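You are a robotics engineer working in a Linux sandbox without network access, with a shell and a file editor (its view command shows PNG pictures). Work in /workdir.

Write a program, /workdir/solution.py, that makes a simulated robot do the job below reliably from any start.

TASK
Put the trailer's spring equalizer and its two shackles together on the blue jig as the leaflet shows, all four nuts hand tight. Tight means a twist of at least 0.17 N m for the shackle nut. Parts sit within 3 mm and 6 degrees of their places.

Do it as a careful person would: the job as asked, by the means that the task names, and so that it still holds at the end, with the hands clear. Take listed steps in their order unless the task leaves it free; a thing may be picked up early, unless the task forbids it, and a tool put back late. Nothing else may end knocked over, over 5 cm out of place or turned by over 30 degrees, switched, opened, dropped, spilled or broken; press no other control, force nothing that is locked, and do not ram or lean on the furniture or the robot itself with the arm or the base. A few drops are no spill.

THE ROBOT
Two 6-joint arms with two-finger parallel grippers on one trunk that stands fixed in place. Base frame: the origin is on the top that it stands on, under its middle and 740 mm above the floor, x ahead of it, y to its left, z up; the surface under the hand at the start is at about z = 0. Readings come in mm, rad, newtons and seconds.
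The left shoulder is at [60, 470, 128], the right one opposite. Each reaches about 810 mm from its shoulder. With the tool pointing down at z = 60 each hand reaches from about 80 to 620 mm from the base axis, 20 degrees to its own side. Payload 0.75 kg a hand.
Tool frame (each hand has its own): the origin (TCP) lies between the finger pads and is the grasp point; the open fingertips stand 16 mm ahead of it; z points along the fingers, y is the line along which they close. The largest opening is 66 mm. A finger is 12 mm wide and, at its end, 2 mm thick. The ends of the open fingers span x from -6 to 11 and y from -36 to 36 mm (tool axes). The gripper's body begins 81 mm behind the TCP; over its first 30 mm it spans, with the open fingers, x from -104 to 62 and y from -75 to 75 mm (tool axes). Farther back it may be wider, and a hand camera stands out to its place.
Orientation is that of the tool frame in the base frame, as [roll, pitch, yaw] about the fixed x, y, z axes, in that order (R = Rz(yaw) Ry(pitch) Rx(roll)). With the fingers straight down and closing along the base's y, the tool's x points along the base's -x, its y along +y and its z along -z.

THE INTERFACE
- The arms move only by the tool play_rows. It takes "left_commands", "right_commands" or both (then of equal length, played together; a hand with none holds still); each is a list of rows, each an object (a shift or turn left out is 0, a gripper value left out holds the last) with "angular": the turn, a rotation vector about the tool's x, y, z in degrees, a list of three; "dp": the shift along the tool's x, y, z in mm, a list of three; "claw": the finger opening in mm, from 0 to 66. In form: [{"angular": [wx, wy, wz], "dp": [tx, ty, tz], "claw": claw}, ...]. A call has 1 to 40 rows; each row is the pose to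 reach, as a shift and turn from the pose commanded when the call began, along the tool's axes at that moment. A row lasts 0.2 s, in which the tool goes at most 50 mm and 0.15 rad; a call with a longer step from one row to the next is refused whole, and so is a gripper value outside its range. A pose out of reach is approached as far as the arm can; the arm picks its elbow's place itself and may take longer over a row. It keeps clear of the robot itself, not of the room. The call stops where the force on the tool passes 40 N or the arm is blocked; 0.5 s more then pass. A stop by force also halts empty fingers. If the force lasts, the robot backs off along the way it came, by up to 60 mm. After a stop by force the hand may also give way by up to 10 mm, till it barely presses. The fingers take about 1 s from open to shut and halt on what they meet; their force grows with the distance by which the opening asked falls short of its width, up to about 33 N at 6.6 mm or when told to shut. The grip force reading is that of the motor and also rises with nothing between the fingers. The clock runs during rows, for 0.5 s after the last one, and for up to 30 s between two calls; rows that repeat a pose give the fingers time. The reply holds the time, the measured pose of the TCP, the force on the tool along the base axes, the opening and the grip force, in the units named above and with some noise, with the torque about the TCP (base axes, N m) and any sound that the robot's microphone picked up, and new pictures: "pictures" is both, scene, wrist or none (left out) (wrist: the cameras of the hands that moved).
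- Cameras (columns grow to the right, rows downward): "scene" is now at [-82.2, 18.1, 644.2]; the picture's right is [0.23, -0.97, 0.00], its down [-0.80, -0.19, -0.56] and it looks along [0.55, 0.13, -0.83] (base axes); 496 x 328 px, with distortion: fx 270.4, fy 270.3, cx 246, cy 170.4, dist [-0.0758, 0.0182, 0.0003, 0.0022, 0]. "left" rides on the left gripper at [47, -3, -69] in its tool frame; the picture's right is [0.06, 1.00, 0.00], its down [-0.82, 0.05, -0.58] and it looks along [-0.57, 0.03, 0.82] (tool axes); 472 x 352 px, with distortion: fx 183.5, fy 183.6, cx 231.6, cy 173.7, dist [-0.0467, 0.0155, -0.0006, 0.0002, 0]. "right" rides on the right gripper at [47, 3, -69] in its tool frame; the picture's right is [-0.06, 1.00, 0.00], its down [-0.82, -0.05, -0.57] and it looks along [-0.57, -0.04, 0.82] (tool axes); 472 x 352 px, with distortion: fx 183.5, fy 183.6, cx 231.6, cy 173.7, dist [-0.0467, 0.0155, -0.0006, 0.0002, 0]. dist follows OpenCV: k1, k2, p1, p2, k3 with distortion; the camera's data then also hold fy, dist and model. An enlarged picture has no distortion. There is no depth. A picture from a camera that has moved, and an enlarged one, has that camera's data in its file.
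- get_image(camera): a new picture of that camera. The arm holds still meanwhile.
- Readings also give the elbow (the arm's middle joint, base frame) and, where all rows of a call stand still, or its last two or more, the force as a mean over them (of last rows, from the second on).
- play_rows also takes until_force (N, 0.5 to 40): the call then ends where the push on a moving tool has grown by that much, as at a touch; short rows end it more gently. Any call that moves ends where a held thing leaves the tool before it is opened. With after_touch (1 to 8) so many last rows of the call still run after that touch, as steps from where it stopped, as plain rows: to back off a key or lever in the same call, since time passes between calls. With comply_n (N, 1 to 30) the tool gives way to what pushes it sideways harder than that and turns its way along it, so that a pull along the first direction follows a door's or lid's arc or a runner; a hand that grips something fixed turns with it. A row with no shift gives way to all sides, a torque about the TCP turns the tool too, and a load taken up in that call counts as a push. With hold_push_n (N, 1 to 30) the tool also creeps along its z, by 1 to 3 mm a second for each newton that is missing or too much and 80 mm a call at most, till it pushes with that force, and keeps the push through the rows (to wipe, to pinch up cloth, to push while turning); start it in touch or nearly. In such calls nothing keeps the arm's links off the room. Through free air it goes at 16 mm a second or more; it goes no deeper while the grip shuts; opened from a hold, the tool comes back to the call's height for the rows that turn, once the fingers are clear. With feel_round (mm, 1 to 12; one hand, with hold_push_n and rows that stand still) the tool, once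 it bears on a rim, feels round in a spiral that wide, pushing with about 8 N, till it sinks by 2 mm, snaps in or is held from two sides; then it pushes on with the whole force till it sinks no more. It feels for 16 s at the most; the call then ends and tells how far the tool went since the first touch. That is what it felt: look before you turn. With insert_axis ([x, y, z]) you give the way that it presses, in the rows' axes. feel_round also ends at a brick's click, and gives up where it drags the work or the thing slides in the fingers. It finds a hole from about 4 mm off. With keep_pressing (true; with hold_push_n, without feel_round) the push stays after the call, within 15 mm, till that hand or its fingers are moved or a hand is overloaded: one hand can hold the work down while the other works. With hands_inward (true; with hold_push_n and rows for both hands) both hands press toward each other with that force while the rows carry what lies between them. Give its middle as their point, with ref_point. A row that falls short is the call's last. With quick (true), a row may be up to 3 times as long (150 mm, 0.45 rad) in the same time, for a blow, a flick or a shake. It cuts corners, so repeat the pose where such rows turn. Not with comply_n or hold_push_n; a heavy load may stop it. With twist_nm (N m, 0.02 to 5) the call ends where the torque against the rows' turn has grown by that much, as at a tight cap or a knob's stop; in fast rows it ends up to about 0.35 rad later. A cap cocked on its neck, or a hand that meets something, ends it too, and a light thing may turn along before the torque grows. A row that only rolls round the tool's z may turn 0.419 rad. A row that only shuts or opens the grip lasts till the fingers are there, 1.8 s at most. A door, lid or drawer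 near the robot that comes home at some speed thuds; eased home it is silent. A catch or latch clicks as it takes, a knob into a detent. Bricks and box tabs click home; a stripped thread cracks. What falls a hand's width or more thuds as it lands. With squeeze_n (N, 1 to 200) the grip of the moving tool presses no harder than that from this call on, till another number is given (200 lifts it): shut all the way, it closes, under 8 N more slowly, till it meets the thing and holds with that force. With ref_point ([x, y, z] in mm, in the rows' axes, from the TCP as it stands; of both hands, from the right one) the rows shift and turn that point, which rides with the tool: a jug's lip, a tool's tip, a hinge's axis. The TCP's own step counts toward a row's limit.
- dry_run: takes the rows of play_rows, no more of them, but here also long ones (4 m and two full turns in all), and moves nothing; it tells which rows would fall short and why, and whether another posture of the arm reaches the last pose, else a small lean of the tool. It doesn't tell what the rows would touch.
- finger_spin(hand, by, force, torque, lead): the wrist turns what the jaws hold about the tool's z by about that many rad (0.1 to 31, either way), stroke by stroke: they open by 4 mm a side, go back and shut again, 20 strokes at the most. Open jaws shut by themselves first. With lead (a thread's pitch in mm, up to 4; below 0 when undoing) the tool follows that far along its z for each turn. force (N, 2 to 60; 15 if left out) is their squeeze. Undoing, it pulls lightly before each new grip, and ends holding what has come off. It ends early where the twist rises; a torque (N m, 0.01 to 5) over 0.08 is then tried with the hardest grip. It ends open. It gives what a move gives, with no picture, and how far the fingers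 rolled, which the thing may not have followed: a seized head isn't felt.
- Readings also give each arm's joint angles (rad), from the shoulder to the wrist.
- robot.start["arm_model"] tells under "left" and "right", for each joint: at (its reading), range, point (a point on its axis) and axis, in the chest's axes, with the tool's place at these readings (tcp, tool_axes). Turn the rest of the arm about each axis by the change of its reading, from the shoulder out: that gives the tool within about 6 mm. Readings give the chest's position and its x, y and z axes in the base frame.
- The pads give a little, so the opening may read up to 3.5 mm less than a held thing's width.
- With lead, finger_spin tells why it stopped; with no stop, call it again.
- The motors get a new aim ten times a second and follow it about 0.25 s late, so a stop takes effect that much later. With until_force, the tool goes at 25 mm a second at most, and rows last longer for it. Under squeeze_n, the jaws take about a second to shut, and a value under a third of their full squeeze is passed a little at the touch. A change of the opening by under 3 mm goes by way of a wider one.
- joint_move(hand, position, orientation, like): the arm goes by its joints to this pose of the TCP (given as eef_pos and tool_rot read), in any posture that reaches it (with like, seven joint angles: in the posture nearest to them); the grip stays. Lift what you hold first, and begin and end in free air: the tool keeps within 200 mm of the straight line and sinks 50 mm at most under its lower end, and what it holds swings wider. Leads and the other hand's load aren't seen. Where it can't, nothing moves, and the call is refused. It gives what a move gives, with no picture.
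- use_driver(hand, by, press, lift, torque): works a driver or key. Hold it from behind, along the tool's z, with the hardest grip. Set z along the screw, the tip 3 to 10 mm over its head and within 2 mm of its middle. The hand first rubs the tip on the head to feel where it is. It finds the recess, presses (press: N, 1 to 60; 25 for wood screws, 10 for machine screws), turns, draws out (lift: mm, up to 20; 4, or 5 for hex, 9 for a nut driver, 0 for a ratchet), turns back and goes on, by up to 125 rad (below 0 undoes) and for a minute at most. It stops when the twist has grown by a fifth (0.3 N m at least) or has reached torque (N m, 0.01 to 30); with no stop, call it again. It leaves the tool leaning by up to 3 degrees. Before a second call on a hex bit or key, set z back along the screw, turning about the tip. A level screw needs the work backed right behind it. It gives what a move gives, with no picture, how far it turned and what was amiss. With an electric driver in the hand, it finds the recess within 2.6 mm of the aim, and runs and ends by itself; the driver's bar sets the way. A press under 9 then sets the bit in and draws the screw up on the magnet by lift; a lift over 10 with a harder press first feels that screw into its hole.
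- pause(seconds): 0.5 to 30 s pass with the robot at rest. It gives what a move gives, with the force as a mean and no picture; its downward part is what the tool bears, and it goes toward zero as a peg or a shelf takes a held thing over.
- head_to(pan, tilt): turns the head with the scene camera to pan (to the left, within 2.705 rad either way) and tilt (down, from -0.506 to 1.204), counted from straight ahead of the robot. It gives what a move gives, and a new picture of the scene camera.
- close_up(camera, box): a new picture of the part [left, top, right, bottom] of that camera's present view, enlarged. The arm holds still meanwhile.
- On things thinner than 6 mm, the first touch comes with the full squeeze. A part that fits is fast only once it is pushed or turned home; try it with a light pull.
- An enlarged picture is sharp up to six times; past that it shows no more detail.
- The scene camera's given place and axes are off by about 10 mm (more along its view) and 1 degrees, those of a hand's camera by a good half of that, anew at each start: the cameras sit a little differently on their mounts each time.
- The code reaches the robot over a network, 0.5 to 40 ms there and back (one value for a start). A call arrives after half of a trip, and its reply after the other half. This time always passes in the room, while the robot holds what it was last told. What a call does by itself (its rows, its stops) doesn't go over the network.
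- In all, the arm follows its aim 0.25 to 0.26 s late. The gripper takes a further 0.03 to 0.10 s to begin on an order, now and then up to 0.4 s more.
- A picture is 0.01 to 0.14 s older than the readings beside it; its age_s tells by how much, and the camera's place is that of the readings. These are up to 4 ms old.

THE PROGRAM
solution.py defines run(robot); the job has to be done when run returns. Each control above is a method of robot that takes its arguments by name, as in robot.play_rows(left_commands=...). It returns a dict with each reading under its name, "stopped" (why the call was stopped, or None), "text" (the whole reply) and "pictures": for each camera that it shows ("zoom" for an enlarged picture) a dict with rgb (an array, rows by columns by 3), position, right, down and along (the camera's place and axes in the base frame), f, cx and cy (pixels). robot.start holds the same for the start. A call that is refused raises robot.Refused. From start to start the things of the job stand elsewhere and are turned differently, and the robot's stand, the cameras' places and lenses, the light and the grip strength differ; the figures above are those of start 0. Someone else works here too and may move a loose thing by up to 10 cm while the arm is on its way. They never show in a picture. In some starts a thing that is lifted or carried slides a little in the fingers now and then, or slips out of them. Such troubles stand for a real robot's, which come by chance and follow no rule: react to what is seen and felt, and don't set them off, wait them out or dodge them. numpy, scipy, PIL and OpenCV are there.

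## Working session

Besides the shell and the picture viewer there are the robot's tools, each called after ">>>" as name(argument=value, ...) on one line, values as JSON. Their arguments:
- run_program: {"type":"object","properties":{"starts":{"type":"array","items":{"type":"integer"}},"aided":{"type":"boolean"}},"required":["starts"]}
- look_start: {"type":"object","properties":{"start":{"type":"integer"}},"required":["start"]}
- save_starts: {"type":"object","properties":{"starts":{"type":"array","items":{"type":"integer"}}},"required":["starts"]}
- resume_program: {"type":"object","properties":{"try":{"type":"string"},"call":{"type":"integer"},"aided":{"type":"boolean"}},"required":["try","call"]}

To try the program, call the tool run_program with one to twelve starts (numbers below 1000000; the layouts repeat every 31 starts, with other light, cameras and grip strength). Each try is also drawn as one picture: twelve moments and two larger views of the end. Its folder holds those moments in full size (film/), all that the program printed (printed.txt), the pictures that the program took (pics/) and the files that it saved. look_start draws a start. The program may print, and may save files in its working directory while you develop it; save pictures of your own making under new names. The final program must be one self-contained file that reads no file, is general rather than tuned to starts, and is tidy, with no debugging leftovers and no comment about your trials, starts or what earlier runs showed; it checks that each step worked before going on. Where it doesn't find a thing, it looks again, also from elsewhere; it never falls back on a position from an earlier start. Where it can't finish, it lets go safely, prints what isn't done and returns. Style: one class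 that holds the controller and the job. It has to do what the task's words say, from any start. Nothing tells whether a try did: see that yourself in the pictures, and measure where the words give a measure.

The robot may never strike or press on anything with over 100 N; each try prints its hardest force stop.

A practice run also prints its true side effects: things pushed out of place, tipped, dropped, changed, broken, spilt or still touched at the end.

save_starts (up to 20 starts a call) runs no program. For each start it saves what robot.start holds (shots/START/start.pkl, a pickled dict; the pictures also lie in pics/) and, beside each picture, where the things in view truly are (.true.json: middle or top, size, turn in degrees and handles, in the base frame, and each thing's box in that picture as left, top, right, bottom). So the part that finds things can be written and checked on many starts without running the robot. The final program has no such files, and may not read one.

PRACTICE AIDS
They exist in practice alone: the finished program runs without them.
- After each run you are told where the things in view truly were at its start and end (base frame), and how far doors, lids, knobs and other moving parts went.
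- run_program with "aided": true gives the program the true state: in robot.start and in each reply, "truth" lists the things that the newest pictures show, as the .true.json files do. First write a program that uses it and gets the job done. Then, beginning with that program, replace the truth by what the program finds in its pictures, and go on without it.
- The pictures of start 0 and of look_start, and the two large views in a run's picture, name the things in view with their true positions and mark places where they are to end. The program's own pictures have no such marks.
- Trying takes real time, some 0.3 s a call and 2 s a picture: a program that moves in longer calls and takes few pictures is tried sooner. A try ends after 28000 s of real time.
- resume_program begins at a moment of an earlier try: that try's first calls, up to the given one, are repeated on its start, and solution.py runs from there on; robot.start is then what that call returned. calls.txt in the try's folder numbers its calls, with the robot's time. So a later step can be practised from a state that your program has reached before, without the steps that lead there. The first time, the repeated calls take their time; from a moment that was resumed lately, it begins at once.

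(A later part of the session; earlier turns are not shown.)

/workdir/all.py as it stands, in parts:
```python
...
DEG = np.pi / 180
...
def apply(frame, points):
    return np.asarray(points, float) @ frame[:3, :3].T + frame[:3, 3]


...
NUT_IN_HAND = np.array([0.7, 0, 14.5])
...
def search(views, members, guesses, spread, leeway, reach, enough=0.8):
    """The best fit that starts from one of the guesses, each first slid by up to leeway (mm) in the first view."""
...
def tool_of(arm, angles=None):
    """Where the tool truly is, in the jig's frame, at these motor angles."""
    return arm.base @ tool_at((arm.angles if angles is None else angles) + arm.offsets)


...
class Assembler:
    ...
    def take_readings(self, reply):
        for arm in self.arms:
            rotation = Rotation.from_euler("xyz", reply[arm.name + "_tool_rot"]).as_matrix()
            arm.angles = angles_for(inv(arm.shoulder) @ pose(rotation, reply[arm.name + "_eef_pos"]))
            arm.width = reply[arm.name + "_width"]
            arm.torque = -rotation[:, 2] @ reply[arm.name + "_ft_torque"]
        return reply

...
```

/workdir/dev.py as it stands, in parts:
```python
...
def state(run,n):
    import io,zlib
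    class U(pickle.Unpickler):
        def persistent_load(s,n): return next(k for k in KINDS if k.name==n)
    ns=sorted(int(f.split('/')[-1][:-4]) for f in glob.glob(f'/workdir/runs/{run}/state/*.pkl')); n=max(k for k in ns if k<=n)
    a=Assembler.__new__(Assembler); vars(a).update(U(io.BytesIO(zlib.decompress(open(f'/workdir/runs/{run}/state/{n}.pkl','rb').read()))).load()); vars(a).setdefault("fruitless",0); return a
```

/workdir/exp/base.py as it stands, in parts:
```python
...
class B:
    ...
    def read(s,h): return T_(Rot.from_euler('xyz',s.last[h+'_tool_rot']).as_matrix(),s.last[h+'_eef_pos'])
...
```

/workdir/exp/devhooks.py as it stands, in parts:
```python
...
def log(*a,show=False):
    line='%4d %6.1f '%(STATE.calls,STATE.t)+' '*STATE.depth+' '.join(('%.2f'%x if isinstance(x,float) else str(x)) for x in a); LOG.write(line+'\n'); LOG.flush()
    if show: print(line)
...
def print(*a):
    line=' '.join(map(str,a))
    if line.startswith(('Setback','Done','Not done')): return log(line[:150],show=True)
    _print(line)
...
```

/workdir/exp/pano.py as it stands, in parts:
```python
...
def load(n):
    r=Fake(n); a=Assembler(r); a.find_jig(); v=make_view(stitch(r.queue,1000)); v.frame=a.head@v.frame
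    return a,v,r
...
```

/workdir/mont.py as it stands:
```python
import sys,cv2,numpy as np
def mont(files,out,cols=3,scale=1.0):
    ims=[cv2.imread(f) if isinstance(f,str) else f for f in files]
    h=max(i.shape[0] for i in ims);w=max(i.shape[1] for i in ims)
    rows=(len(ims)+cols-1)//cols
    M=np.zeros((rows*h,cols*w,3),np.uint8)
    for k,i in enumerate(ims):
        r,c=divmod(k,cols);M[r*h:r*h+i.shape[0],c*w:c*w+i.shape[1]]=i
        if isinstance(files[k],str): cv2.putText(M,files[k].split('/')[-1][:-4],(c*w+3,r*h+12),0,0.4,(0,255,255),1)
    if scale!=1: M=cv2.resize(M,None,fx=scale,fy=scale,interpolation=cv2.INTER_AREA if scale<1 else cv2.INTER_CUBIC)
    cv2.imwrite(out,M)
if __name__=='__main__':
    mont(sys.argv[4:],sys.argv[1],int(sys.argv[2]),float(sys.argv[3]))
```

>>> run_program(starts=[69,70,74,68], aided=true)

```text
start 69: the program ran to its end; ended at 1261 s after 752 calls; force stops 0; side effects: none; picture: runs/036_start69/film.png
truly, at the start (base frame, mm): black equalizer middle [421.0, 182.0, 31.0], turned 1.0 degrees; two bolt shackle link middle [382.0, 389.0, 51.0], turned 36.0 degrees; shackle strap middle [460.0, -160.0, 22.0], turned -90.0 degrees; two bolt shackle link middle [216.0, 38.0, 51.0], turned 20.0 degrees; shackle strap middle [460.0, -225.0, 22.0], turned -90.0 degrees; bronze bushing middle [419.0, 279.0, 31.0], turned -140.0 degrees; bronze bushing middle [148.0, 271.0, 22.0], turned -14.0 degrees; bronze bushing middle [449.0, 399.0, 31.0], turned -79.0 degrees; bronze bushing middle [77.0, 102.0, 22.0], turned -86.0 degrees; bronze bushing middle [303.0, 309.0, 31.0], turned 11.0 degrees; shackle washer middle [350.0, -150.0, 19.0], turned -90.0 degrees; shackle washer middle [350.0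, -205.0, 19.0], turned -90.0 degrees; shackle washer middle [350.0, -260.0, 19.0], turned -90.0 degrees; shackle washer middle [350.0, -315.0, 19.0], turned -90.0 degrees; shackle nut middle [172.0, -122.0, 6.0], turned 170.0 degrees; shackle nut middle [142.0, -202.0, 6.0], turned 7.0 degrees
truly, at the end (base frame, mm): black equalizer middle [435.0, 14.0, 56.0], turned -90.0 degrees; two bolt shackle link middle [383.0, 88.0, 61.0], turned -92.0 degrees; shackle strap middle [383.0, 88.0, 81.0], turned 89.0 degrees; two bolt shackle link middle [382.0, -58.0, 61.0], turned -92.0 degrees; shackle strap middle [381.0, -58.0, 81.0], turned -92.0 degrees; bronze bushing middle [415.0, -59.0, 56.0], turned -145.0 degrees; bronze bushing middle [350.0, 89.0, 56.0], turned -14.0 degrees; bronze bushing middle [349.0, -57.0, 56.0], turned -96.0 degrees; bronze bushing middle [416.0, 87.0, 56.0], turned -36.0 degrees; shackle washer middle [416.0, 87.0, 85.0], turned 34.0 degrees; shackle washer middle [349.0, -57.0, 85.0], turned -63.0 degrees; shackle washer middle [351.0, 89.0, 85.0], turned 56.0 degrees; shackle washer middle [414.0, -59.0, 85.0], turned -122.0 degrees; shackle nut middle [350.0, 89.0, 93.0], turned -87.0 degrees; shackle nut middle [415.0, -59.0, 93.0], turned 104.0 degrees; shackle nut middle [416.0, 87.0, 93.0], turned -71.0 degrees
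 752 1261.1 Done: the equalizer and both shackles are together, and all four nuts are tight.

start 70: the program ran to its end; ended at 1233 s after 745 calls; force stops 0; side effects: none; picture: runs/036_start70/film.png
truly, at the start (base frame, mm): black equalizer middle [435.0, 220.0, 31.0], turned -90.0 degrees; two bolt shackle link middle [287.0, 183.0, 51.0], turned 8.0 degrees; shackle strap middle [410.0, -210.0, 22.0], turned -90.0 degrees; two bolt shackle link middle [361.0, 437.0, 12.0], turned 81.0 degrees; shackle strap middle [410.0, -275.0, 22.0], turned -90.0 degrees; bronze bushing middle [130.0, 220.0, 11.0], turned -90.0 degrees; bronze bushing middle [192.0, 39.0, 31.0], turned 179.0 degrees; bronze bushing middle [323.0, 309.0, 31.0], turned 158.0 degrees; bronze bushing middle [61.0, 260.0, 22.0], turned 112.0 degrees; bronze bushing middle [387.0, 102.0, 31.0], turned 22.0 degrees; shackle washer middle [300.0, -200.0, 19.0], turned -90.0 degrees; shackle washer middle [300.0, -255.0, 19.0], turned -90.0 degrees; shackle washer middle [300.0, -310.0, 19.0], turned -90.0 degrees; shackle washer middle [300.0, -365.0, 19.0], turned -90.0 degrees; shackle nut middle [148.0, -26.0, 6.0], turned 99.0 degrees; shackle nut middle [101.0, -113.0, 6.0], turned 159.0 degrees
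truly, at the end (base frame, mm): black equalizer middle [384.0, -35.0, 56.0], turned -90.0 degrees; two bolt shackle link middle [332.0, -107.0, 61.0], turned -92.0 degrees; shackle strap middle [332.0, -106.0, 81.0], turned -92.0 degrees; two bolt shackle link middle [332.0, 38.0, 61.0], turned 88.0 degrees; shackle strap middle [332.0, 39.0, 81.0], turned -92.0 degrees; bronze bushing middle [299.0, 40.0, 56.0], turned -141.0 degrees; bronze bushing middle [364.0, -108.0, 56.0], turned 171.0 degrees; bronze bushing middle [298.0, -106.0, 56.0], turned 49.0 degrees; bronze bushing middle [405.0, -35.0, 56.0], turned 113.0 degrees; shackle washer middle [365.0, -108.0, 85.0], turned -62.0 degrees; shackle washer middle [299.0, -106.0, 85.0], turned -122.0 degrees; shackle washer middle [299.0, 40.0, 85.0], turned -93.0 degrees; shackle washer middle [365.0, 38.0, 85.0], turned 89.0 degrees; shackle nut middle [299.0, 40.0, 93.0], turned 147.0 degrees; shackle nut middle [365.0, -108.0, 93.0], turned -136.0 degrees; shackle nut middle [299.0, -106.0, 93.0], turned -25.0 degrees
  87  163.1 Setback: the link has shifted in the fingers.
 745 1232.9 Done: the equalizer and both shackles are together, and all four nuts are tight.

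start 74: the program ran to its end; ended at 1148 s after 709 calls; force stops 0; side effects: none; picture: runs/036_start74/film.png
truly, at the start (base frame, mm): black equalizer middle [484.0, 307.0, 31.0], turned -13.0 degrees; two bolt shackle link middle [245.0, 190.0, 51.0], turned 64.0 degrees; shackle strap middle [410.0, -210.0, 22.0], turned -90.0 degrees; two bolt shackle link middle [94.0, 212.0, 42.0], turned 108.0 degrees; shackle strap middle [410.0, -275.0, 22.0], turned -90.0 degrees; bronze bushing middle [420.0, 183.0, 31.0], turned 10.0 degrees; bronze bushing middle [132.0, 343.0, 11.0], turned 91.0 degrees; bronze bushing middle [187.0, 396.0, 22.0], turned -140.0 degrees; bronze bushing middle [446.0, 101.0, 31.0], turned -44.0 degrees; bronze bushing middle [208.0, -104.0, 31.0], turned 73.0 degrees; shackle washer middle [300.0, -200.0, 19.0], turned -90.0 degrees; shackle washer middle [300.0, -255.0, 19.0], turned -90.0 degrees; shackle washer middle [300.0, -310.0, 19.0], turned -90.0 degrees; shackle washer middle [300.0, -365.0, 19.0], turned -90.0 degrees; shackle nut middle [171.0, 75.0, 15.0], turned -166.0 degrees; shackle nut middle [244.0, -380.0, 15.0], turned -76.0 degrees
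truly, at the end (base frame, mm): black equalizer middle [384.0, -35.0, 56.0], turned -90.0 degrees; two bolt shackle link middle [332.0, 38.0, 61.0], turned 89.0 degrees; shackle strap middle [331.0, -107.0, 81.0], turned -90.0 degrees; two bolt shackle link middle [331.0, -107.0, 61.0], turned 90.0 degrees; shackle strap middle [332.0, 38.0, 81.0], turned -91.0 degrees; bronze bushing middle [364.0, -107.0, 56.0], turned -47.0 degrees; bronze bushing middle [299.0, 39.0, 56.0], turned 6.0 degrees; bronze bushing middle [365.0, 38.0, 56.0], turned 70.0 degrees; bronze bushing middle [298.0, -107.0, 56.0], turned -61.0 degrees; bronze bushing middle [405.0, -35.0, 56.0], turned 52.0 degrees; shackle washer middle [364.0, -107.0, 85.0], turned -91.0 degrees; shackle washer middle [298.0, -106.0, 85.0], turned -121.0 degrees; shackle washer middle [299.0, 38.0, 85.0], turned -128.0 degrees; shackle washer middle [365.0, 37.0, 85.0], turned 89.0 degrees; shackle nut middle [365.0, 38.0, 93.0], turned -21.0 degrees; shackle nut middle [299.0, 39.0, 93.0], turned 29.0 degrees
 709 1148.1 Done: the equalizer and both shackles are together, and all four nuts are tight.

start 68: the program ran to its end; ended at 2094 s after 1748 calls; force stops 0; side effects: none; picture: runs/036_start68/film.png
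truly, at the start (base frame, mm): black equalizer middle [534.0, 198.0, 31.0], turned -4.0 degrees; two bolt shackle link middle [96.0, -83.0, 42.0], turned -116.0 degrees; shackle strap middle [460.0, -260.0, 22.0], turned -90.0 degrees; two bolt shackle link middle [240.0, -71.0, 51.0], turned 41.0 degrees; shackle strap middle [460.0, -325.0, 22.0], turned -90.0 degrees; bronze bushing middle [318.0, 276.0, 31.0], turned 51.0 degrees; bronze bushing middle [346.0, 326.0, 22.0], turned -131.0 degrees; bronze bushing middle [240.0, 68.0, 31.0], turned -136.0 degrees; bronze bushing middle [187.0, 172.0, 22.0], turned -7.0 degrees; bronze bushing middle [375.0, 154.0, 31.0], turned 162.0 degrees; shackle washer middle [350.0, -250.0, 19.0], turned -90.0 degrees; shackle washer middle [350.0, -305.0, 19.0], turned -90.0 degrees; shackle washer middle [350.0, -360.0, 19.0], turned -90.0 degrees; shackle washer middle [350.0, -415.0, 19.0], turned -90.0 degrees; shackle nut middle [197.0, -448.0, 10.0], turned 135.0 degrees; shackle nut middle [496.0, -381.0, 15.0], turned -132.0 degrees
truly, at the end (base frame, mm): black equalizer middle [435.0, -84.0, 56.0], turned -89.0 degrees; two bolt shackle link middle [382.0, -157.0, 61.0], turned -90.0 degrees; shackle strap middle [383.0, -156.0, 81.0], turned -91.0 degrees; two bolt shackle link middle [381.0, -12.0, 61.0], turned 89.0 degrees; shackle strap middle [381.0, -11.0, 81.0], turned -90.0 degrees; bronze bushing middle [455.0, -84.0, 56.0], turned -127.0 degrees; bronze bushing middle [348.0, -11.0, 56.0], turned -165.0 degrees; bronze bushing middle [414.0, -12.0, 56.0], turned 172.0 degrees; bronze bushing middle [349.0, -157.0, 56.0], turned -22.0 degrees; bronze bushing middle [415.0, -157.0, 56.0], turned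 -178.0 degrees; shackle washer middle [415.0, -157.0, 85.0], turned -90.0 degrees; shackle washer middle [348.0, -12.0, 85.0], turned -119.0 degrees; shackle nut middle [414.0, -12.0, 93.0], turned -5.0 degrees; shackle nut middle [349.0, -157.0, 93.0], turned 33.0 degrees; shackle nut middle [415.0, -157.0, 93.0], turned 43.0 degrees; shackle nut middle [348.0, -11.0, 93.0], turned -28.0 degrees
 368  591.4 SEAT strap True False [ 1.9  0.5  6.1] [ 1.2  5.8  0.4] true [-21 -71  87] -90.0 0
 370  593.9 SEAT strap True False [ 2.1  0.7  5.8] [ 1.5  5.5  0.5] true [-21 -71  87] -90.0 0
 831 1328.9 Setback: the fingers did not get the flats of a nut.
 835 1334.9 SEAT nut False False [ 2.3  1.0  7.9] [  2.0   5.5  11.6] true [  9  73  93] -5.0 0
 835 1334.9 Setback: the nut is not on its seat.
 905 1394.1 Setback: one nut is not to be found.
 975 1451.6 Setback: one nut is not to be found.
1045 1508.8 Setback: one nut is not to be found.
1115 1566.6 Setback: one nut is not to be found.
1185 1624.3 Setback: one nut is not to be found.
1255 1682.3 Setback: one nut is not to be found.
1325 1739.9 Setback: one nut is not to be found.
1395 1797.4 Setback: one nut is not to be found.
1465 1854.9 Setback: one nut is not to be found.
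1535 1913.1 Setback: one nut is not to be found.
1605 1971.6 Setback: one nut is not to be found.
1675 2030.4 Setback: one nut is not to be found.
1745 2088.2 Setback: one nut is not to be found.
1748 2094.3 Not done: still to be put on are nut.
```

```bash
cd /workdir; W=170 ./lg 036_start68 715 840 "." | grep -v -E "roll 0.05" | cut -c1-170 | tail -130
```

```text
 716 1127.3 fit#174 measure<check_seat 0.55 165 [0.2 0.6 0.2 0.1 0.1 2.2]
 716 1127.3 SEAT nut True True [-0.5 0.9 1.3] [1.1 0.3 0.8] true [-57 -72 93] 33.0 0
 716 1127.3 STATE advance
 716 1127.3 PLAN nut right [-207.7 -362.8 10.9] -> [-230.0 -200.0 6.0] stopover tilt 45.00 cost 27.65
 718 1144.4 travel calls 2 -> r [-171.1 -345.2 53.7] w 65.90 F [4.1 0.5 0.6] sag [-4 11 0 -1 -7 -27]
 719 1144.4 fit#175 measure<locate 0.69 204 [-4.4 1.2 -1.3 -0.6 2.4 -0.7]
 719 1144.4 fit#176 measure<locate 0.70 203 [-4.5 1.2 -1.4 -0.7 3.4 -0.7]
 719 1144.4 LOCATED [-212.1 -361.5 9.6] tilt 26.45 true [-208 -363 10] 135.0 25
 721 1148.6 settle calls 1 -> 2.19 r [-203.5 -353.2 35.3] w 44.10 F [-0.7 1.8 1.4] sag [0 11 1 0 -3 -7]
 722 1150.2 straight calls 1 -> r [-212.9 -360.9 13.5] w 44.10 F [3.1 1.5 -3.6] sag [1 15 1 -1 -2 -4]
 725 1154.1 settle calls 3 -> 1.04 r [-208.2 -359.7 17.0] w 44.10 F [1.9 0.7 -0.7] sag [1 11 2 0 1 0]
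 726 1155.0 lower calls 1 -> r [-212.9 -361.5 10.0] w 44.10 F [-3.3 -1.3 9.8] sag [1 11 2 0 1 0]
 728 1157.0 grip calls 2 -> r [-213.1 -361.0 10.0] w 21.10 F [5.9 4.2 5.2] sag [1 11 2 0 1 0]
 730 1159.7 fit#177 measure_held<w 0.69 149 [-0.0 0.1 -0.1 -0.6 2.2 -0.1]
 730 1159.7 HELD [-213.2 -361.2 48.9] tilt 24.84 in [2.8 0.1 12.6] w 21.10 true [-208 -362 50] 135.0 25
 730 1159.7 STATE held
 731 1163.5 travel calls 1 -> r [-229.6 -202.0 34.0] w 21.10 F [-0.8 -1.3 -2.4] sag [0 18 3 0 -2 0]
 732 1163.5 fit#178 measure_held<w 0.72 145 [-0.1 -0.0 0.1 -0.4 0.1 0.2]
 732 1163.5 HELD [-229.6 -202.4 33.1] tilt 0.79 in [2.7 0.1 12.7] w 21.10 true [-227 -203 33] -180.0 1
 733 1165.9 settle calls 0 -> 0.52 r [-229.1 -198.3 11.5] w 21.10 F [-2.4 -3.9 -1.9] sag [0 18 4 0 -3 1]
 736 1168.4 lower calls 3 -> r [-230.1 -200.6 7.3] w 21.10 F [-1.4 -0.8 16.9] sag [0 18 4 0 -3 1]
 737 1169.6 grip calls 1 -> r [-226.3 -203.0 8.0] w 32.40 F [5.4 -0.7 2.0] sag [0 18 4 0 -3 1]
 738 1171.0 straight calls 1 -> r [-227.7 -202.2 29.1] w 33.10 F [-1.8 -1.9 -2.2] sag [0 18 4 0 -3 1]
 738 1171.0 release calls 2 -> r [-227.7 -202.2 29.1] w 33.10 F [-1.8 -1.9 -2.2] sag [0 18 4 0 -3 1]
 738 1171.0 STATE advance
 738 1171.0 PLAN nut right [-230.0 -200.0 6.0] -> [10.0 73.0 93.0] tilt 0.00 cost 17.46
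 739 1184.7 travel calls 1 -> r [-223.9 -189.0 45.9] w 65.90 F [1.9 1.4 0.2] sag [0 15 4 1 -3 0]
 740 1184.7 fit#179 measure<locate 0.73 189 [0.4 -0.4 -0.4 0.2 0.3 0.8]
 740 1184.7 LOCATED [-229.6 -200.4 5.6] tilt 0.35 true [-228 -202 6] -179.0 0
 742 1187.7 settle calls 1 -> 1.15 r [-229.7 -201.5 23.3] w 44.10 F [2.0 0.8 -0.4] sag [0 15 4 -1 0 0]
 743 1189.0 straight calls 1 -> r [-232.0 -203.2 10.0] w 44.10 F [-1.4 2.4 -3.6] sag [1 14 4 0 1 1]
 744 1190.1 settle calls 1 -> 0.34 r [-229.5 -201.3 10.1] w 44.10 F [2.7 3.9 -2.4] sag [1 14 4 -2 1 4]
 745 1191.0 lower calls 1 -> r [-230.6 -202.6 5.8] w 44.10 F [0.1 -2.0 4.3] sag [1 14 4 -2 1 4]
 747 1192.4 grip calls 2 -> r [-231.0 -202.4 5.7] w 21.10 F [-0.7 -0.7 0.1] sag [1 14 4 -2 1 4]
 749 1195.1 fit#180 measure_held<w 0.69 149 [0.9 0.1 -1.3 0.1 -1.3 0.2]
 749 1195.1 HELD [-229.6 -200.0 47.1] tilt 1.45 in [1.5 0.1 11.6] w 21.10 true [-227 -201 48] -179.0 1
 749 1195.1 STATE held
 750 1201.3 travel calls 1 -> r [-13.1 71.4 126.9] w 21.10 F [-9.6 -15.0 -7.8] sag [0 16 8 -2 -2 0]
 751 1201.3 fit#181 measure_held<w 0.73 143 [-0.2 -0.0 0.0 0.1 -0.2 0.1]
 751 1201.3 HELD [-15.0 72.1 127.0] tilt 2.12 in [1.3 0.1 11.6] w 21.10 true [-17 72 126] -60.0 2
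 752 1201.3 fit#182 sight_seat<put_on 0.96 98 [1.0 0.9 -0.2 0.0 -0.0 0.0]
 753 1201.3 fit#183 measure<sight_seat 0.83 97 [-0.6 -1.6 0.3 0.0 -0.0 -0.7]
 755 1205.3 settle calls 1 -> 0.49 r [13.8 71.9 115.2] w 21.10 F [15.2 16.9 5.2] sag [0 24 8 -1 -2 0]
 756 1207.0 lower calls 1 -> r [13.7 71.4 102.5] w 21.10 F [-18.5 -22.7 -5.6] sag [0 24 8 -1 -2 0]
 757 1207.0 fit#184 measure_held<w 0.70 146 [-0.0 0.0 0.2 -1.4 -1.7 0.0]
 757 1207.0 HELD [11.9 72.1 102.4] tilt 0.59 in [1.3 0.1 11.7] w 21.10 true [10 72 101] -60.0 0
 757 1207.0 slip_over calls 4 -> True r [14.1 72.2 102.3] w 21.10 F [-18.5 -22.7 -5.6] sag [0 24 8 -1 -2 0]
 758 1210.8 roll 5.04 False q6 2.84 M 0.06 w 21.10
 759 1210.8 fit#185 measure_held<w 0.69 149 [-0.0 -0.0 -1.0 2.4 1.1 0.5]
 759 1210.8 HELD [11.5 72.1 101.6] tilt 0.77 in [1.3 0.1 10.8] w 21.10 true [9 73 100] 10.0 0
 760 1212.2 grip calls 1 -> r [11.7 73.6 99.3] w 33.10 F [-11.3 -15.7 -6.6] sag [0 24 8 -1 -2 0]
 764 1219.6 grip calls 2 -> r [13.4 72.0 104.1] w 21.10 F [16.2 21.4 8.0] sag [0 34 9 -2 -2 -1]
 764 1219.6 regrip calls 4 -> r [13.4 72.0 104.1] w 21.10 F [16.2 21.4 8.0] sag [0 34 9 -2 -2 -1]
 765 1223.8 roll 5.24 False q6 2.84 M 0.04 w 21.10
 766 1223.8 fit#186 measure_held<w 0.72 150 [-0.1 0.1 1.2 0.5 -0.7 0.1]
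 766 1223.8 HELD [11.3 72.3 100.6] tilt 0.43 in [1.6 0.1 14.2] w 21.10 true [9 72 99] 71.0 0
 767 1225.2 grip calls 1 -> r [12.4 73.8 101.0] w 33.10 F [4.5 3.4 -2.2] sag [0 34 9 -2 -2 -1]
 771 1232.6 grip calls 2 -> r [13.6 72.2 96.5] w 21.10 F [18.7 24.5 3.7] sag [1 32 8 -2 -2 2]
 771 1232.6 regrip calls 4 -> r [13.6 72.2 96.5] w 21.10 F [18.7 24.5 3.7] sag [1 32 8 -2 -2 2]
 772 1237.2 roll 5.24 False q6 2.84 M 0.08 w 21.10
 773 1237.2 fit#187 measure_held<w 0.74 151 [-0.2 0.1 -6.5 0.5 0.5 -0.1]
 773 1237.2 HELD [11.1 71.2 102.2] tilt 1.17 in [1.3 0.1 8.7] w 21.10 true [9 71 101] 131.0 1
 774 1238.5 grip calls 1 -> r [12.0 73.7 95.0] w 33.10 F [17.5 21.6 4.8] sag [1 32 8 -2 -2 2]
 781 1250.5 grip calls 2 -> r [13.3 72.1 100.3] w 21.10 F [6.5 9.1 0.1] sag [1 32 9 -1 -4 1]
 781 1250.5 regrip calls 7 -> r [13.3 72.1 100.3] w 21.10 F [6.5 9.1 0.1] sag [1 32 9 -1 -4 1]
 782 1256.4 roll 5.25 False q6 2.84 M 0.06 w 21.10
 783 1256.4 fit#188 measure_held<w 0.75 150 [0.5 0.1 2.0 0.4 -0.4 0.1]
 783 1256.4 HELD [11.5 71.9 98.7] tilt 0.43 in [1.3 0.1 12.9] w 21.10 true [9 72 97] -169.0 0
 784 1257.7 grip calls 1 -> r [11.9 73.3 95.9] w 33.10 F [-3.9 -4.9 -5.6] sag [1 32 9 -1 -4 1]
 787 1264.3 grip calls 2 -> r [13.5 71.8 99.0] w 21.10 F [-6.7 -7.7 -4.3] sag [1 38 7 -1 -1 2]
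 787 1264.3 regrip calls 3 -> r [13.5 71.8 99.0] w 21.10 F [-6.7 -7.7 -4.3] sag [1 38 7 -1 -1 2]
 788 1268.5 roll 5.24 False q6 2.83 M 0.07 w 21.10
 789 1268.5 fit#189 measure_held<w 0.71 107 [0.7 0.2 -1.7 1.0 -1.1 -0.1]
 789 1268.5 HELD [11.7 72.2 97.3] tilt 1.13 in [1.7 0.2 11.5] w 21.10 true [9 72 96] -109.0 0
 790 1269.8 grip calls 1 -> r [12.4 74.0 104.6] w 33.10 F [3.4 3.4 0.9] sag [1 38 7 -1 -1 2]
 797 1280.8 grip calls 2 -> r [15.0 72.2 98.5] w 21.10 F [-6.2 -8.2 -1.6] sag [0 32 5 -1 0 0]
 797 1280.8 regrip calls 7 -> r [15.0 72.2 98.5] w 21.10 F [-6.2 -8.2 -1.6] sag [0 32 5 -1 0 0]
 798 1284.1 roll 5.25 False q6 2.84 M 0.03 w 21.10
 799 1284.1 fit#190 measure_held<w 0.70 114 [0.0 0.1 -0.5 0.9 -1.2 0.0]
 799 1284.1 HELD [11.4 72.3 96.1] tilt 0.59 in [0.2 0.1 13.0] w 21.10 true [9 72 94] -49.0 0
 800 1285.4 grip calls 1 -> r [13.2 75.8 93.5] w 33.10 F [15.9 19.7 4.3] sag [0 32 5 -1 0 0]
 807 1297.5 grip calls 2 -> r [14.5 72.0 96.0] w 21.10 F [15.3 20.4 10.5] sag [0 36 3 -1 0 1]
 807 1297.5 regrip calls 7 -> r [14.5 72.0 96.0] w 21.10 F [15.3 20.4 10.5] sag [0 36 3 -1 0 1]
 808 1301.2 roll 5.25 False q6 2.84 M 0.01 w 21.10
 809 1301.2 fit#191 measure_held<w 0.53 144 [5.5 0.2 -0.0 1.0 10.6 1.0]
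 809 1301.2 HELD [12.8 75.8 100.9] tilt 11.56 in [4.7 0.3 5.8] w 21.10 true [9 72 93] 11.0 0
 810 1302.7 grip calls 1 -> r [12.4 74.2 89.5] w 33.10 F [19.4 25.0 5.8] sag [0 36 3 -1 0 1]
 813 1308.8 grip calls 2 -> r [15.9 72.7 105.4] w 13.30 F [-3.6 -5.0 -0.1] sag [0 35 5 -1 -3 1]
 814 1310.1 grip calls 1 -> r [15.4 72.4 108.4] w 33.10 F [-11.2 -14.0 -7.3] sag [0 35 5 -1 -3 1]
 818 1314.2 grip calls 2 -> r [17.2 72.3 107.4] w 0.00 F [15.5 17.3 9.3] sag [1 26 5 -1 0 2]
 819 1315.5 grip calls 1 -> r [15.2 73.0 109.2] w 33.10 F [-11.4 -14.8 -6.4] sag [1 26 5 -1 0 2]
 826 1323.5 grip calls 2 -> r [15.7 77.3 124.6] w 0.00 F [-15.5 -20.1 -6.0] sag [0 32 6 0 -1 -1]
 827 1324.2 grip calls 1 -> r [15.9 76.5 127.7] w 33.10 F [-10.3 -14.7 -7.3] sag [0 32 6 0 -1 -1]
 830 1327.7 grip calls 2 -> r [17.0 71.6 105.3] w 12.90 F [-11.4 -14.9 -8.2] sag [0 28 8 0 -2 -1]
 831 1328.9 grip calls 1 -> r [16.8 71.8 110.3] w 33.10 F [-14.7 -18.7 -7.3] sag [0 28 8 0 -2 -1]
 831 1328.9 Setback: the fingers did not get the flats of a nut.
 831 1328.9 STATE advance
 833 1331.9 straight calls 1 -> r [9.3 62.3 131.8] w 33.10 F [-9.3 -10.7 -7.6] sag [0 28 8 0 -2 -1]
 834 1334.9 travel calls 1 -> r [11.5 65.9 172.2] w 65.90 F [-5.8 -6.3 -6.0] sag [0 28 9 0 -2 -1]
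 835 1334.9 fit#192 measure<check_seat 0.38 179 [-1.8 -1.9 -1.0 -0.4 -0.8 -17.1]
 835 1334.9 SEAT nut False False [2.3 1.0 7.9] [2.0 5.5 11.6] true [9 73 93] -5.0 0
 835 1334.9 Setback: the nut is not on its seat.
 835 1334.9 STATE advance
 837 1338.1 straight calls 1 -> r [11.5 65.4 190.2] w 65.90 F [3.8 4.2 1.2] sag [0 28 9 0 -2 -1]
 838 1342.9 travel calls 1 -> r [-84.9 -390.4 271.5] w 65.90 F [-2.4 -0.5 -0.4] sag [-1 22 9 -2 -2 -3]
```

```bash
cd /workdir && python3 -c "
import cv2,numpy as np
ims=[cv2.imread('runs/036_start68/fit/%d.png'%n) for n in (190,191,192)]
cv2.imwrite('/tmp/m.png',np.hstack(ims)); print(ims[0].shape)"; ls runs/036_start68/pics | wc -l; ls runs/036_start68/pics | sed -n '440,446p'; grep -E "^ *(809|835|836) " runs/036_start68/calls.txt | cut -c1-200; ls exp
```

```text
(351, 472, 3)
1808
1225_zoom.png
1227_zoom.json
1227_zoom.png
1230_zoom.json
1230_zoom.png
1232_zoom.json
1232_zoom.png
809 1301.2 s close_up
835 1334.9 s close_up
836 1336.8 s pause
aims.py
base.py
calls.py
collect.py
ctl.py
ctl2.py
ctl3.py
devhooks.py
dry.py
dry2.py
dry3.py
dry4.py
fake.py
fing.py
fing2.py
fingers.pkl
fric.py
full.py
full2.py
hooktest.py
jig1.py
jig2.py
jigobs.pkl
kin1.py
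lag.py
leaf.py
masks.py
nearbase.py
noisy.py
pano.py
parts.py
parts2.py
plans.py
play.py
r15.py
rand.py
rows.py
stops.py
stops2.py
stops3.py
stops4.py
surv.py
surv2.py
t1.py
t10.py
t2.py
t3.py
t4.py
t5.py
t6.py
t7.py
t8.py
t9.py
v1.py
v2.py
```

View /tmp/m.png

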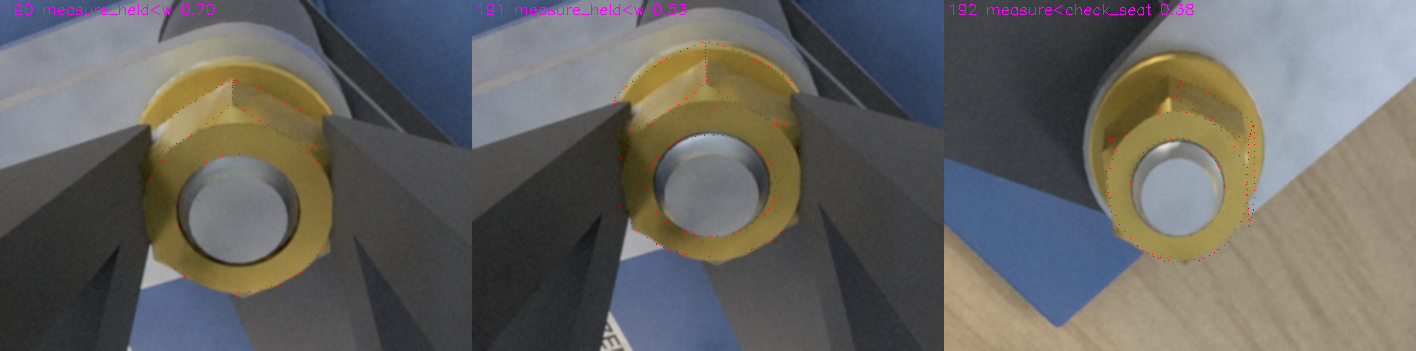

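```bash
cd /workdir && cat > /tmp/d3.py <<'EOF'
from dev import *
R=pickle.load(open('runs/036_start68/replies.pkl','rb')); a=state('036_start68',749); arm=a.arms[1]
for i in list(range(799,832)):
    n,k,r=R[i-1]
    if 'right_eef_pos' not in r: continue
    a.take_readings(r); t=tool_of(arm)
    print(i,n,len(k.get('right_commands',[])),(arm.angles*1000).round().astype(int),apply(t,NUT_IN_HAND).round(1),'lean %.1f'%(np.arccos(-t[2,2])/DEG),arm.width)
EOF
./py /tmp/d3.py
```

```text
800 play_rows 1 [ 896  930  481   54 1693 2844] [12.3 73.2 91. ] lean 0.9 33.1
801 play_rows 21 [  896   919   476    55  1699 -2394] [12.7 72.7 99.1] lean 1.6 33.1
802 play_rows 3 [  897   922   489    55  1697 -2399] [11.4 71.3 93.5] lean 0.7 33.1
803 play_rows 4 [  897   916   463    54  1717 -2399] [ 11.6  71.4 104.8] lean 1.5 33.1
804 play_rows 4 [  897   943   449    56  1721 -2395] [11.5 72.3 93.5] lean 0.5 33.1
805 play_rows 5 [  896   929   499    55  1686 -2397] [12.1 71.5 86.8] lean 0.5 33.1
806 play_rows 1 [  897   906   520    54  1674 -2397] [11.8 71.5 93.4] lean 1.2 21.1
807 play_rows 1 [  897   906   520    54  1674 -2397] [11.8 71.5 93.4] lean 1.2 21.1
808 play_rows 14 [ 896  918  501   55 1686 2836] [11.6 71.9 92.4] lean 0.9 21.1
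810 play_rows 1 [ 896  917  521   54 1672 2833] [11.5 71.6 87. ] lean 0.7 33.1
811 play_rows 21 [  898   908   494    57  1682 -2380] [ 12.   74.4 100.3] lean 2.1 33.1
812 play_rows 1 [  896   906   488    52  1691 -2380] [ 13.2  72.3 102.8] lean 2.0 13.3
813 play_rows 1 [  896   906   488    52  1691 -2380] [ 13.2  72.3 102.8] lean 2.0 13.3
814 play_rows 1 [  896   905   481    53  1700 -2380] [ 12.7  72.  105.8] lean 2.1 33.1
815 play_rows 3 [  900   905   476    54  1702 -2639] [ 11.1  73.7 107. ] lean 2.2 33.1
816 play_rows 3 [  899   903   493    56  1688 -2640] [ 11.2  74.  103. ] lean 2.1 33.1
817 play_rows 1 [  893   900   493    52  1688 -2638] [ 14.7  71.2 104.8] lean 2.3 0.0
818 play_rows 1 [  893   900   493    52  1688 -2638] [ 14.7  71.2 104.8] lean 2.3 0.0
819 play_rows 1 [  897   898   492    51  1693 -2640] [ 12.8  71.9 106.6] lean 2.2 33.1
820 play_rows 3 [  895   905   506    56  1678 -2904] [13.  72.6 98.2] lean 1.8 33.1
821 play_rows 4 [  896   928   493    52  1685 -2907] [13.  72.5 89. ] lean 0.9 33.1
822 play_rows 4 [  898   906   480    55  1697 -2905] [ 12.1  73.6 105.6] lean 2.2 33.1
823 play_rows 3 [  897   909   498    55  1684 -2906] [12.2 73.2 98.2] lean 1.7 33.1
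824 play_rows 3 [  897   906   466    56  1699 -2905] [ 13.3  74.8 109.6] lean 2.9 33.1
825 play_rows 1 [  897   901   435    56  1718 -2906] [ 13.6  75.5 121.9] lean 3.9 0.0
826 play_rows 1 [  897   903   431    56  1720 -2906] [ 13.7  75.6 121.9] lean 3.9 0.0
827 play_rows 1 [  896   895   435    55  1719 -2906] [ 13.9  74.8 125. ] lean 4.1 33.1
828 play_rows 5 [  899   907   489    54  1688 -2119] [ 11.9  73.7 102. ] lean 2.1 33.1
829 play_rows 1 [  895   915   473    51  1700 -2118] [ 14.3  71.9 102.7] lean 2.0 12.9
830 play_rows 1 [  895   915   473    51  1700 -2118] [ 14.3  71.9 102.7] lean 2.0 12.9
831 play_rows 1 [  895   911   463    52  1707 -2118] [ 14.1  72.1 107.7] lean 2.3 33.1
```

```bash
cd /workdir && cat > /tmp/s1.py <<'EOF'
import re,glob,numpy as np
D=[];S={};H=[]
for f in sorted(glob.glob('runs/03[1-6]*/log.txt')):
    L=open(f).read().split('\n'); held=None; sc=None; fs=None
    for i,l in enumerate(L):
        m=re.search(r'HELD \[\s*(\S+)\s+(\S+)\s+(\S+)\] tilt (\S+)',l)
        if m: held=float(m[3]); hs=fs; tilt=float(m[4])
        m=re.search(r'fit#\d+ (\S+) (\S+) (\d+)',l)
        if m: fs=float(m[2])
        m=re.search(r'SEAT (\w+) (\w+) (\w+) \[\s*(\S+)\s+(\S+)\s+(\S+)\] \[\s*(\S+)\s+(\S+)\s+(\S+)\]',l)
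        if m:
            S.setdefault(m[1],[]).append((fs,float(m[7]),(float(m[6])+float(m[8]))/2,float(m[9]),m[3]=='True'))
            if m[1]=='nut' and m[3]=='True': D.append((held-(93+float(m[6])-float(m[8])),hs,tilt))
        if 'slipped' in l or 'left the' in l or 'leaves' in l:
            print(f[5:16],l[:170]); 
            for j in range(i,0,-1):
                if 'grip calls' in L[j]: print('      ',L[j][:100]); break
np.set_printoptions(precision=2,suppress=True,linewidth=200)
D=np.array(D); print(len(D)); print(np.percentile(D,[0,5,50,95,100],axis=0).T); print(D[np.argsort(-abs(D[:,0]))[:6]])
for k,v in S.items():
    v=np.array(v); v=v[v[:,4]>0]; print(k,len(v),*np.percentile(v[:,:4],[0,5,95,100],axis=0).T)
EOF
python3 /tmp/s1.py
```

```text
031_start65  197  345.6    ! play_rows stopped in row 8 (left hand): the held thing left the tool; the commanded pose is now the measured one ['stopped in row 8 (left hand): the held
        194  341.2 grip calls 2 ->  l [  69.7  139.7   37.4] w 21.10 F [ 4.9 -4.7  0.1] sag [  0  24   9   
031_start65  197  345.6 Setback: the left arm did not get there (stopped in row 8 (left hand): the held thing left the tool; the commanded pose is now the measured one).
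        194  341.2 grip calls 2 ->  l [  69.7  139.7   37.4] w 21.10 F [ 4.9 -4.7  0.1] sag [  0  24   9   
034_start71  179  314.8   ! play_rows stopped in row 8 (left hand): the held thing left the tool; the commanded pose is now the measured one ['stopped in row 8 (left hand): the held 
        178  312.5 grip calls 2 ->  l [-165.6  219.2   38.0] w 21.30 F [ 0.9 -3.2 -0.4] sag [ 0 22  2 -2  2
034_start71  179  314.8 Setback: the left arm did not get there (stopped in row 8 (left hand): the held thing left the tool; the commanded pose is now the measured one).
        178  312.5 grip calls 2 ->  l [-165.6  219.2   38.0] w 21.30 F [ 0.9 -3.2 -0.4] sag [ 0 22  2 -2  2
034_start71  210  355.8   ! play_rows stopped in row 8 (left hand): the held thing left the tool; the commanded pose is now the measured one ['stopped in row 8 (left hand): the held 
        209  353.5 grip calls 2 ->  l [-167.4  218.6   37.3] w 21.30 F [ 0.8 -2.4  0.0] sag [-1 16  4  4  1
034_start71  210  355.8 Setback: the left arm did not get there (stopped in row 8 (left hand): the held thing left the tool; the commanded pose is now the measured one).
        209  353.5 grip calls 2 ->  l [-167.4  218.6   37.3] w 21.30 F [ 0.8 -2.4  0.0] sag [-1 16  4  4  1
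54
[[-1.4  -0.94 -0.4   0.44  1.  ]
 [ 0.53  0.56  0.64  0.72  0.76]
 [ 0.14  0.31  0.77  1.31  2.67]]
[[-1.4   0.58  2.67]
 [-1.2   0.66  0.83]
 [-1.    0.61  1.67]
 [ 1.    0.6   0.49]
 [-0.9   0.59  1.08]
 [-0.9   0.71  0.54]]
link 32 [0.61 0.64 0.77 0.78] [0.2  0.3  1.39 1.6 ] [-0.15  0.03  0.84  0.95] [0.1  0.16 0.6  0.8 ]
bushing 79 [0.6  0.65 0.9  0.96] [0.1  0.2  1.21 1.7 ] [-1.65 -1.4  -0.13  0.5 ] [0.   0.1  0.81 1.4 ]
equalizer 15 [0.78 0.79 0.87 0.89] [0.3  0.3  1.13 1.2 ] [-0.8  -0.55  0.55  0.55] [0.2 0.2 1.1 1.1]
strap 30 [0.89 0.9  0.98 0.99] [0.1  0.15 2.   2.4 ] [-1.2  -0.54  0.8   1.75] [0.1 0.2 0.7 1.4]
washer 60 [0.66 0.72 0.89 0.94] [0.1 0.2 1.  1.9] [-2.15 -1.25  0.76  2.4 ] [0.   0.1  1.61 2.  ]
nut 54 [0.48 0.49 0.67 0.69] [0.1  0.27 2.23 2.7 ] [-0.35  0.    1.9   2.3 ] [0.2 0.3 1.9 3.2]
```

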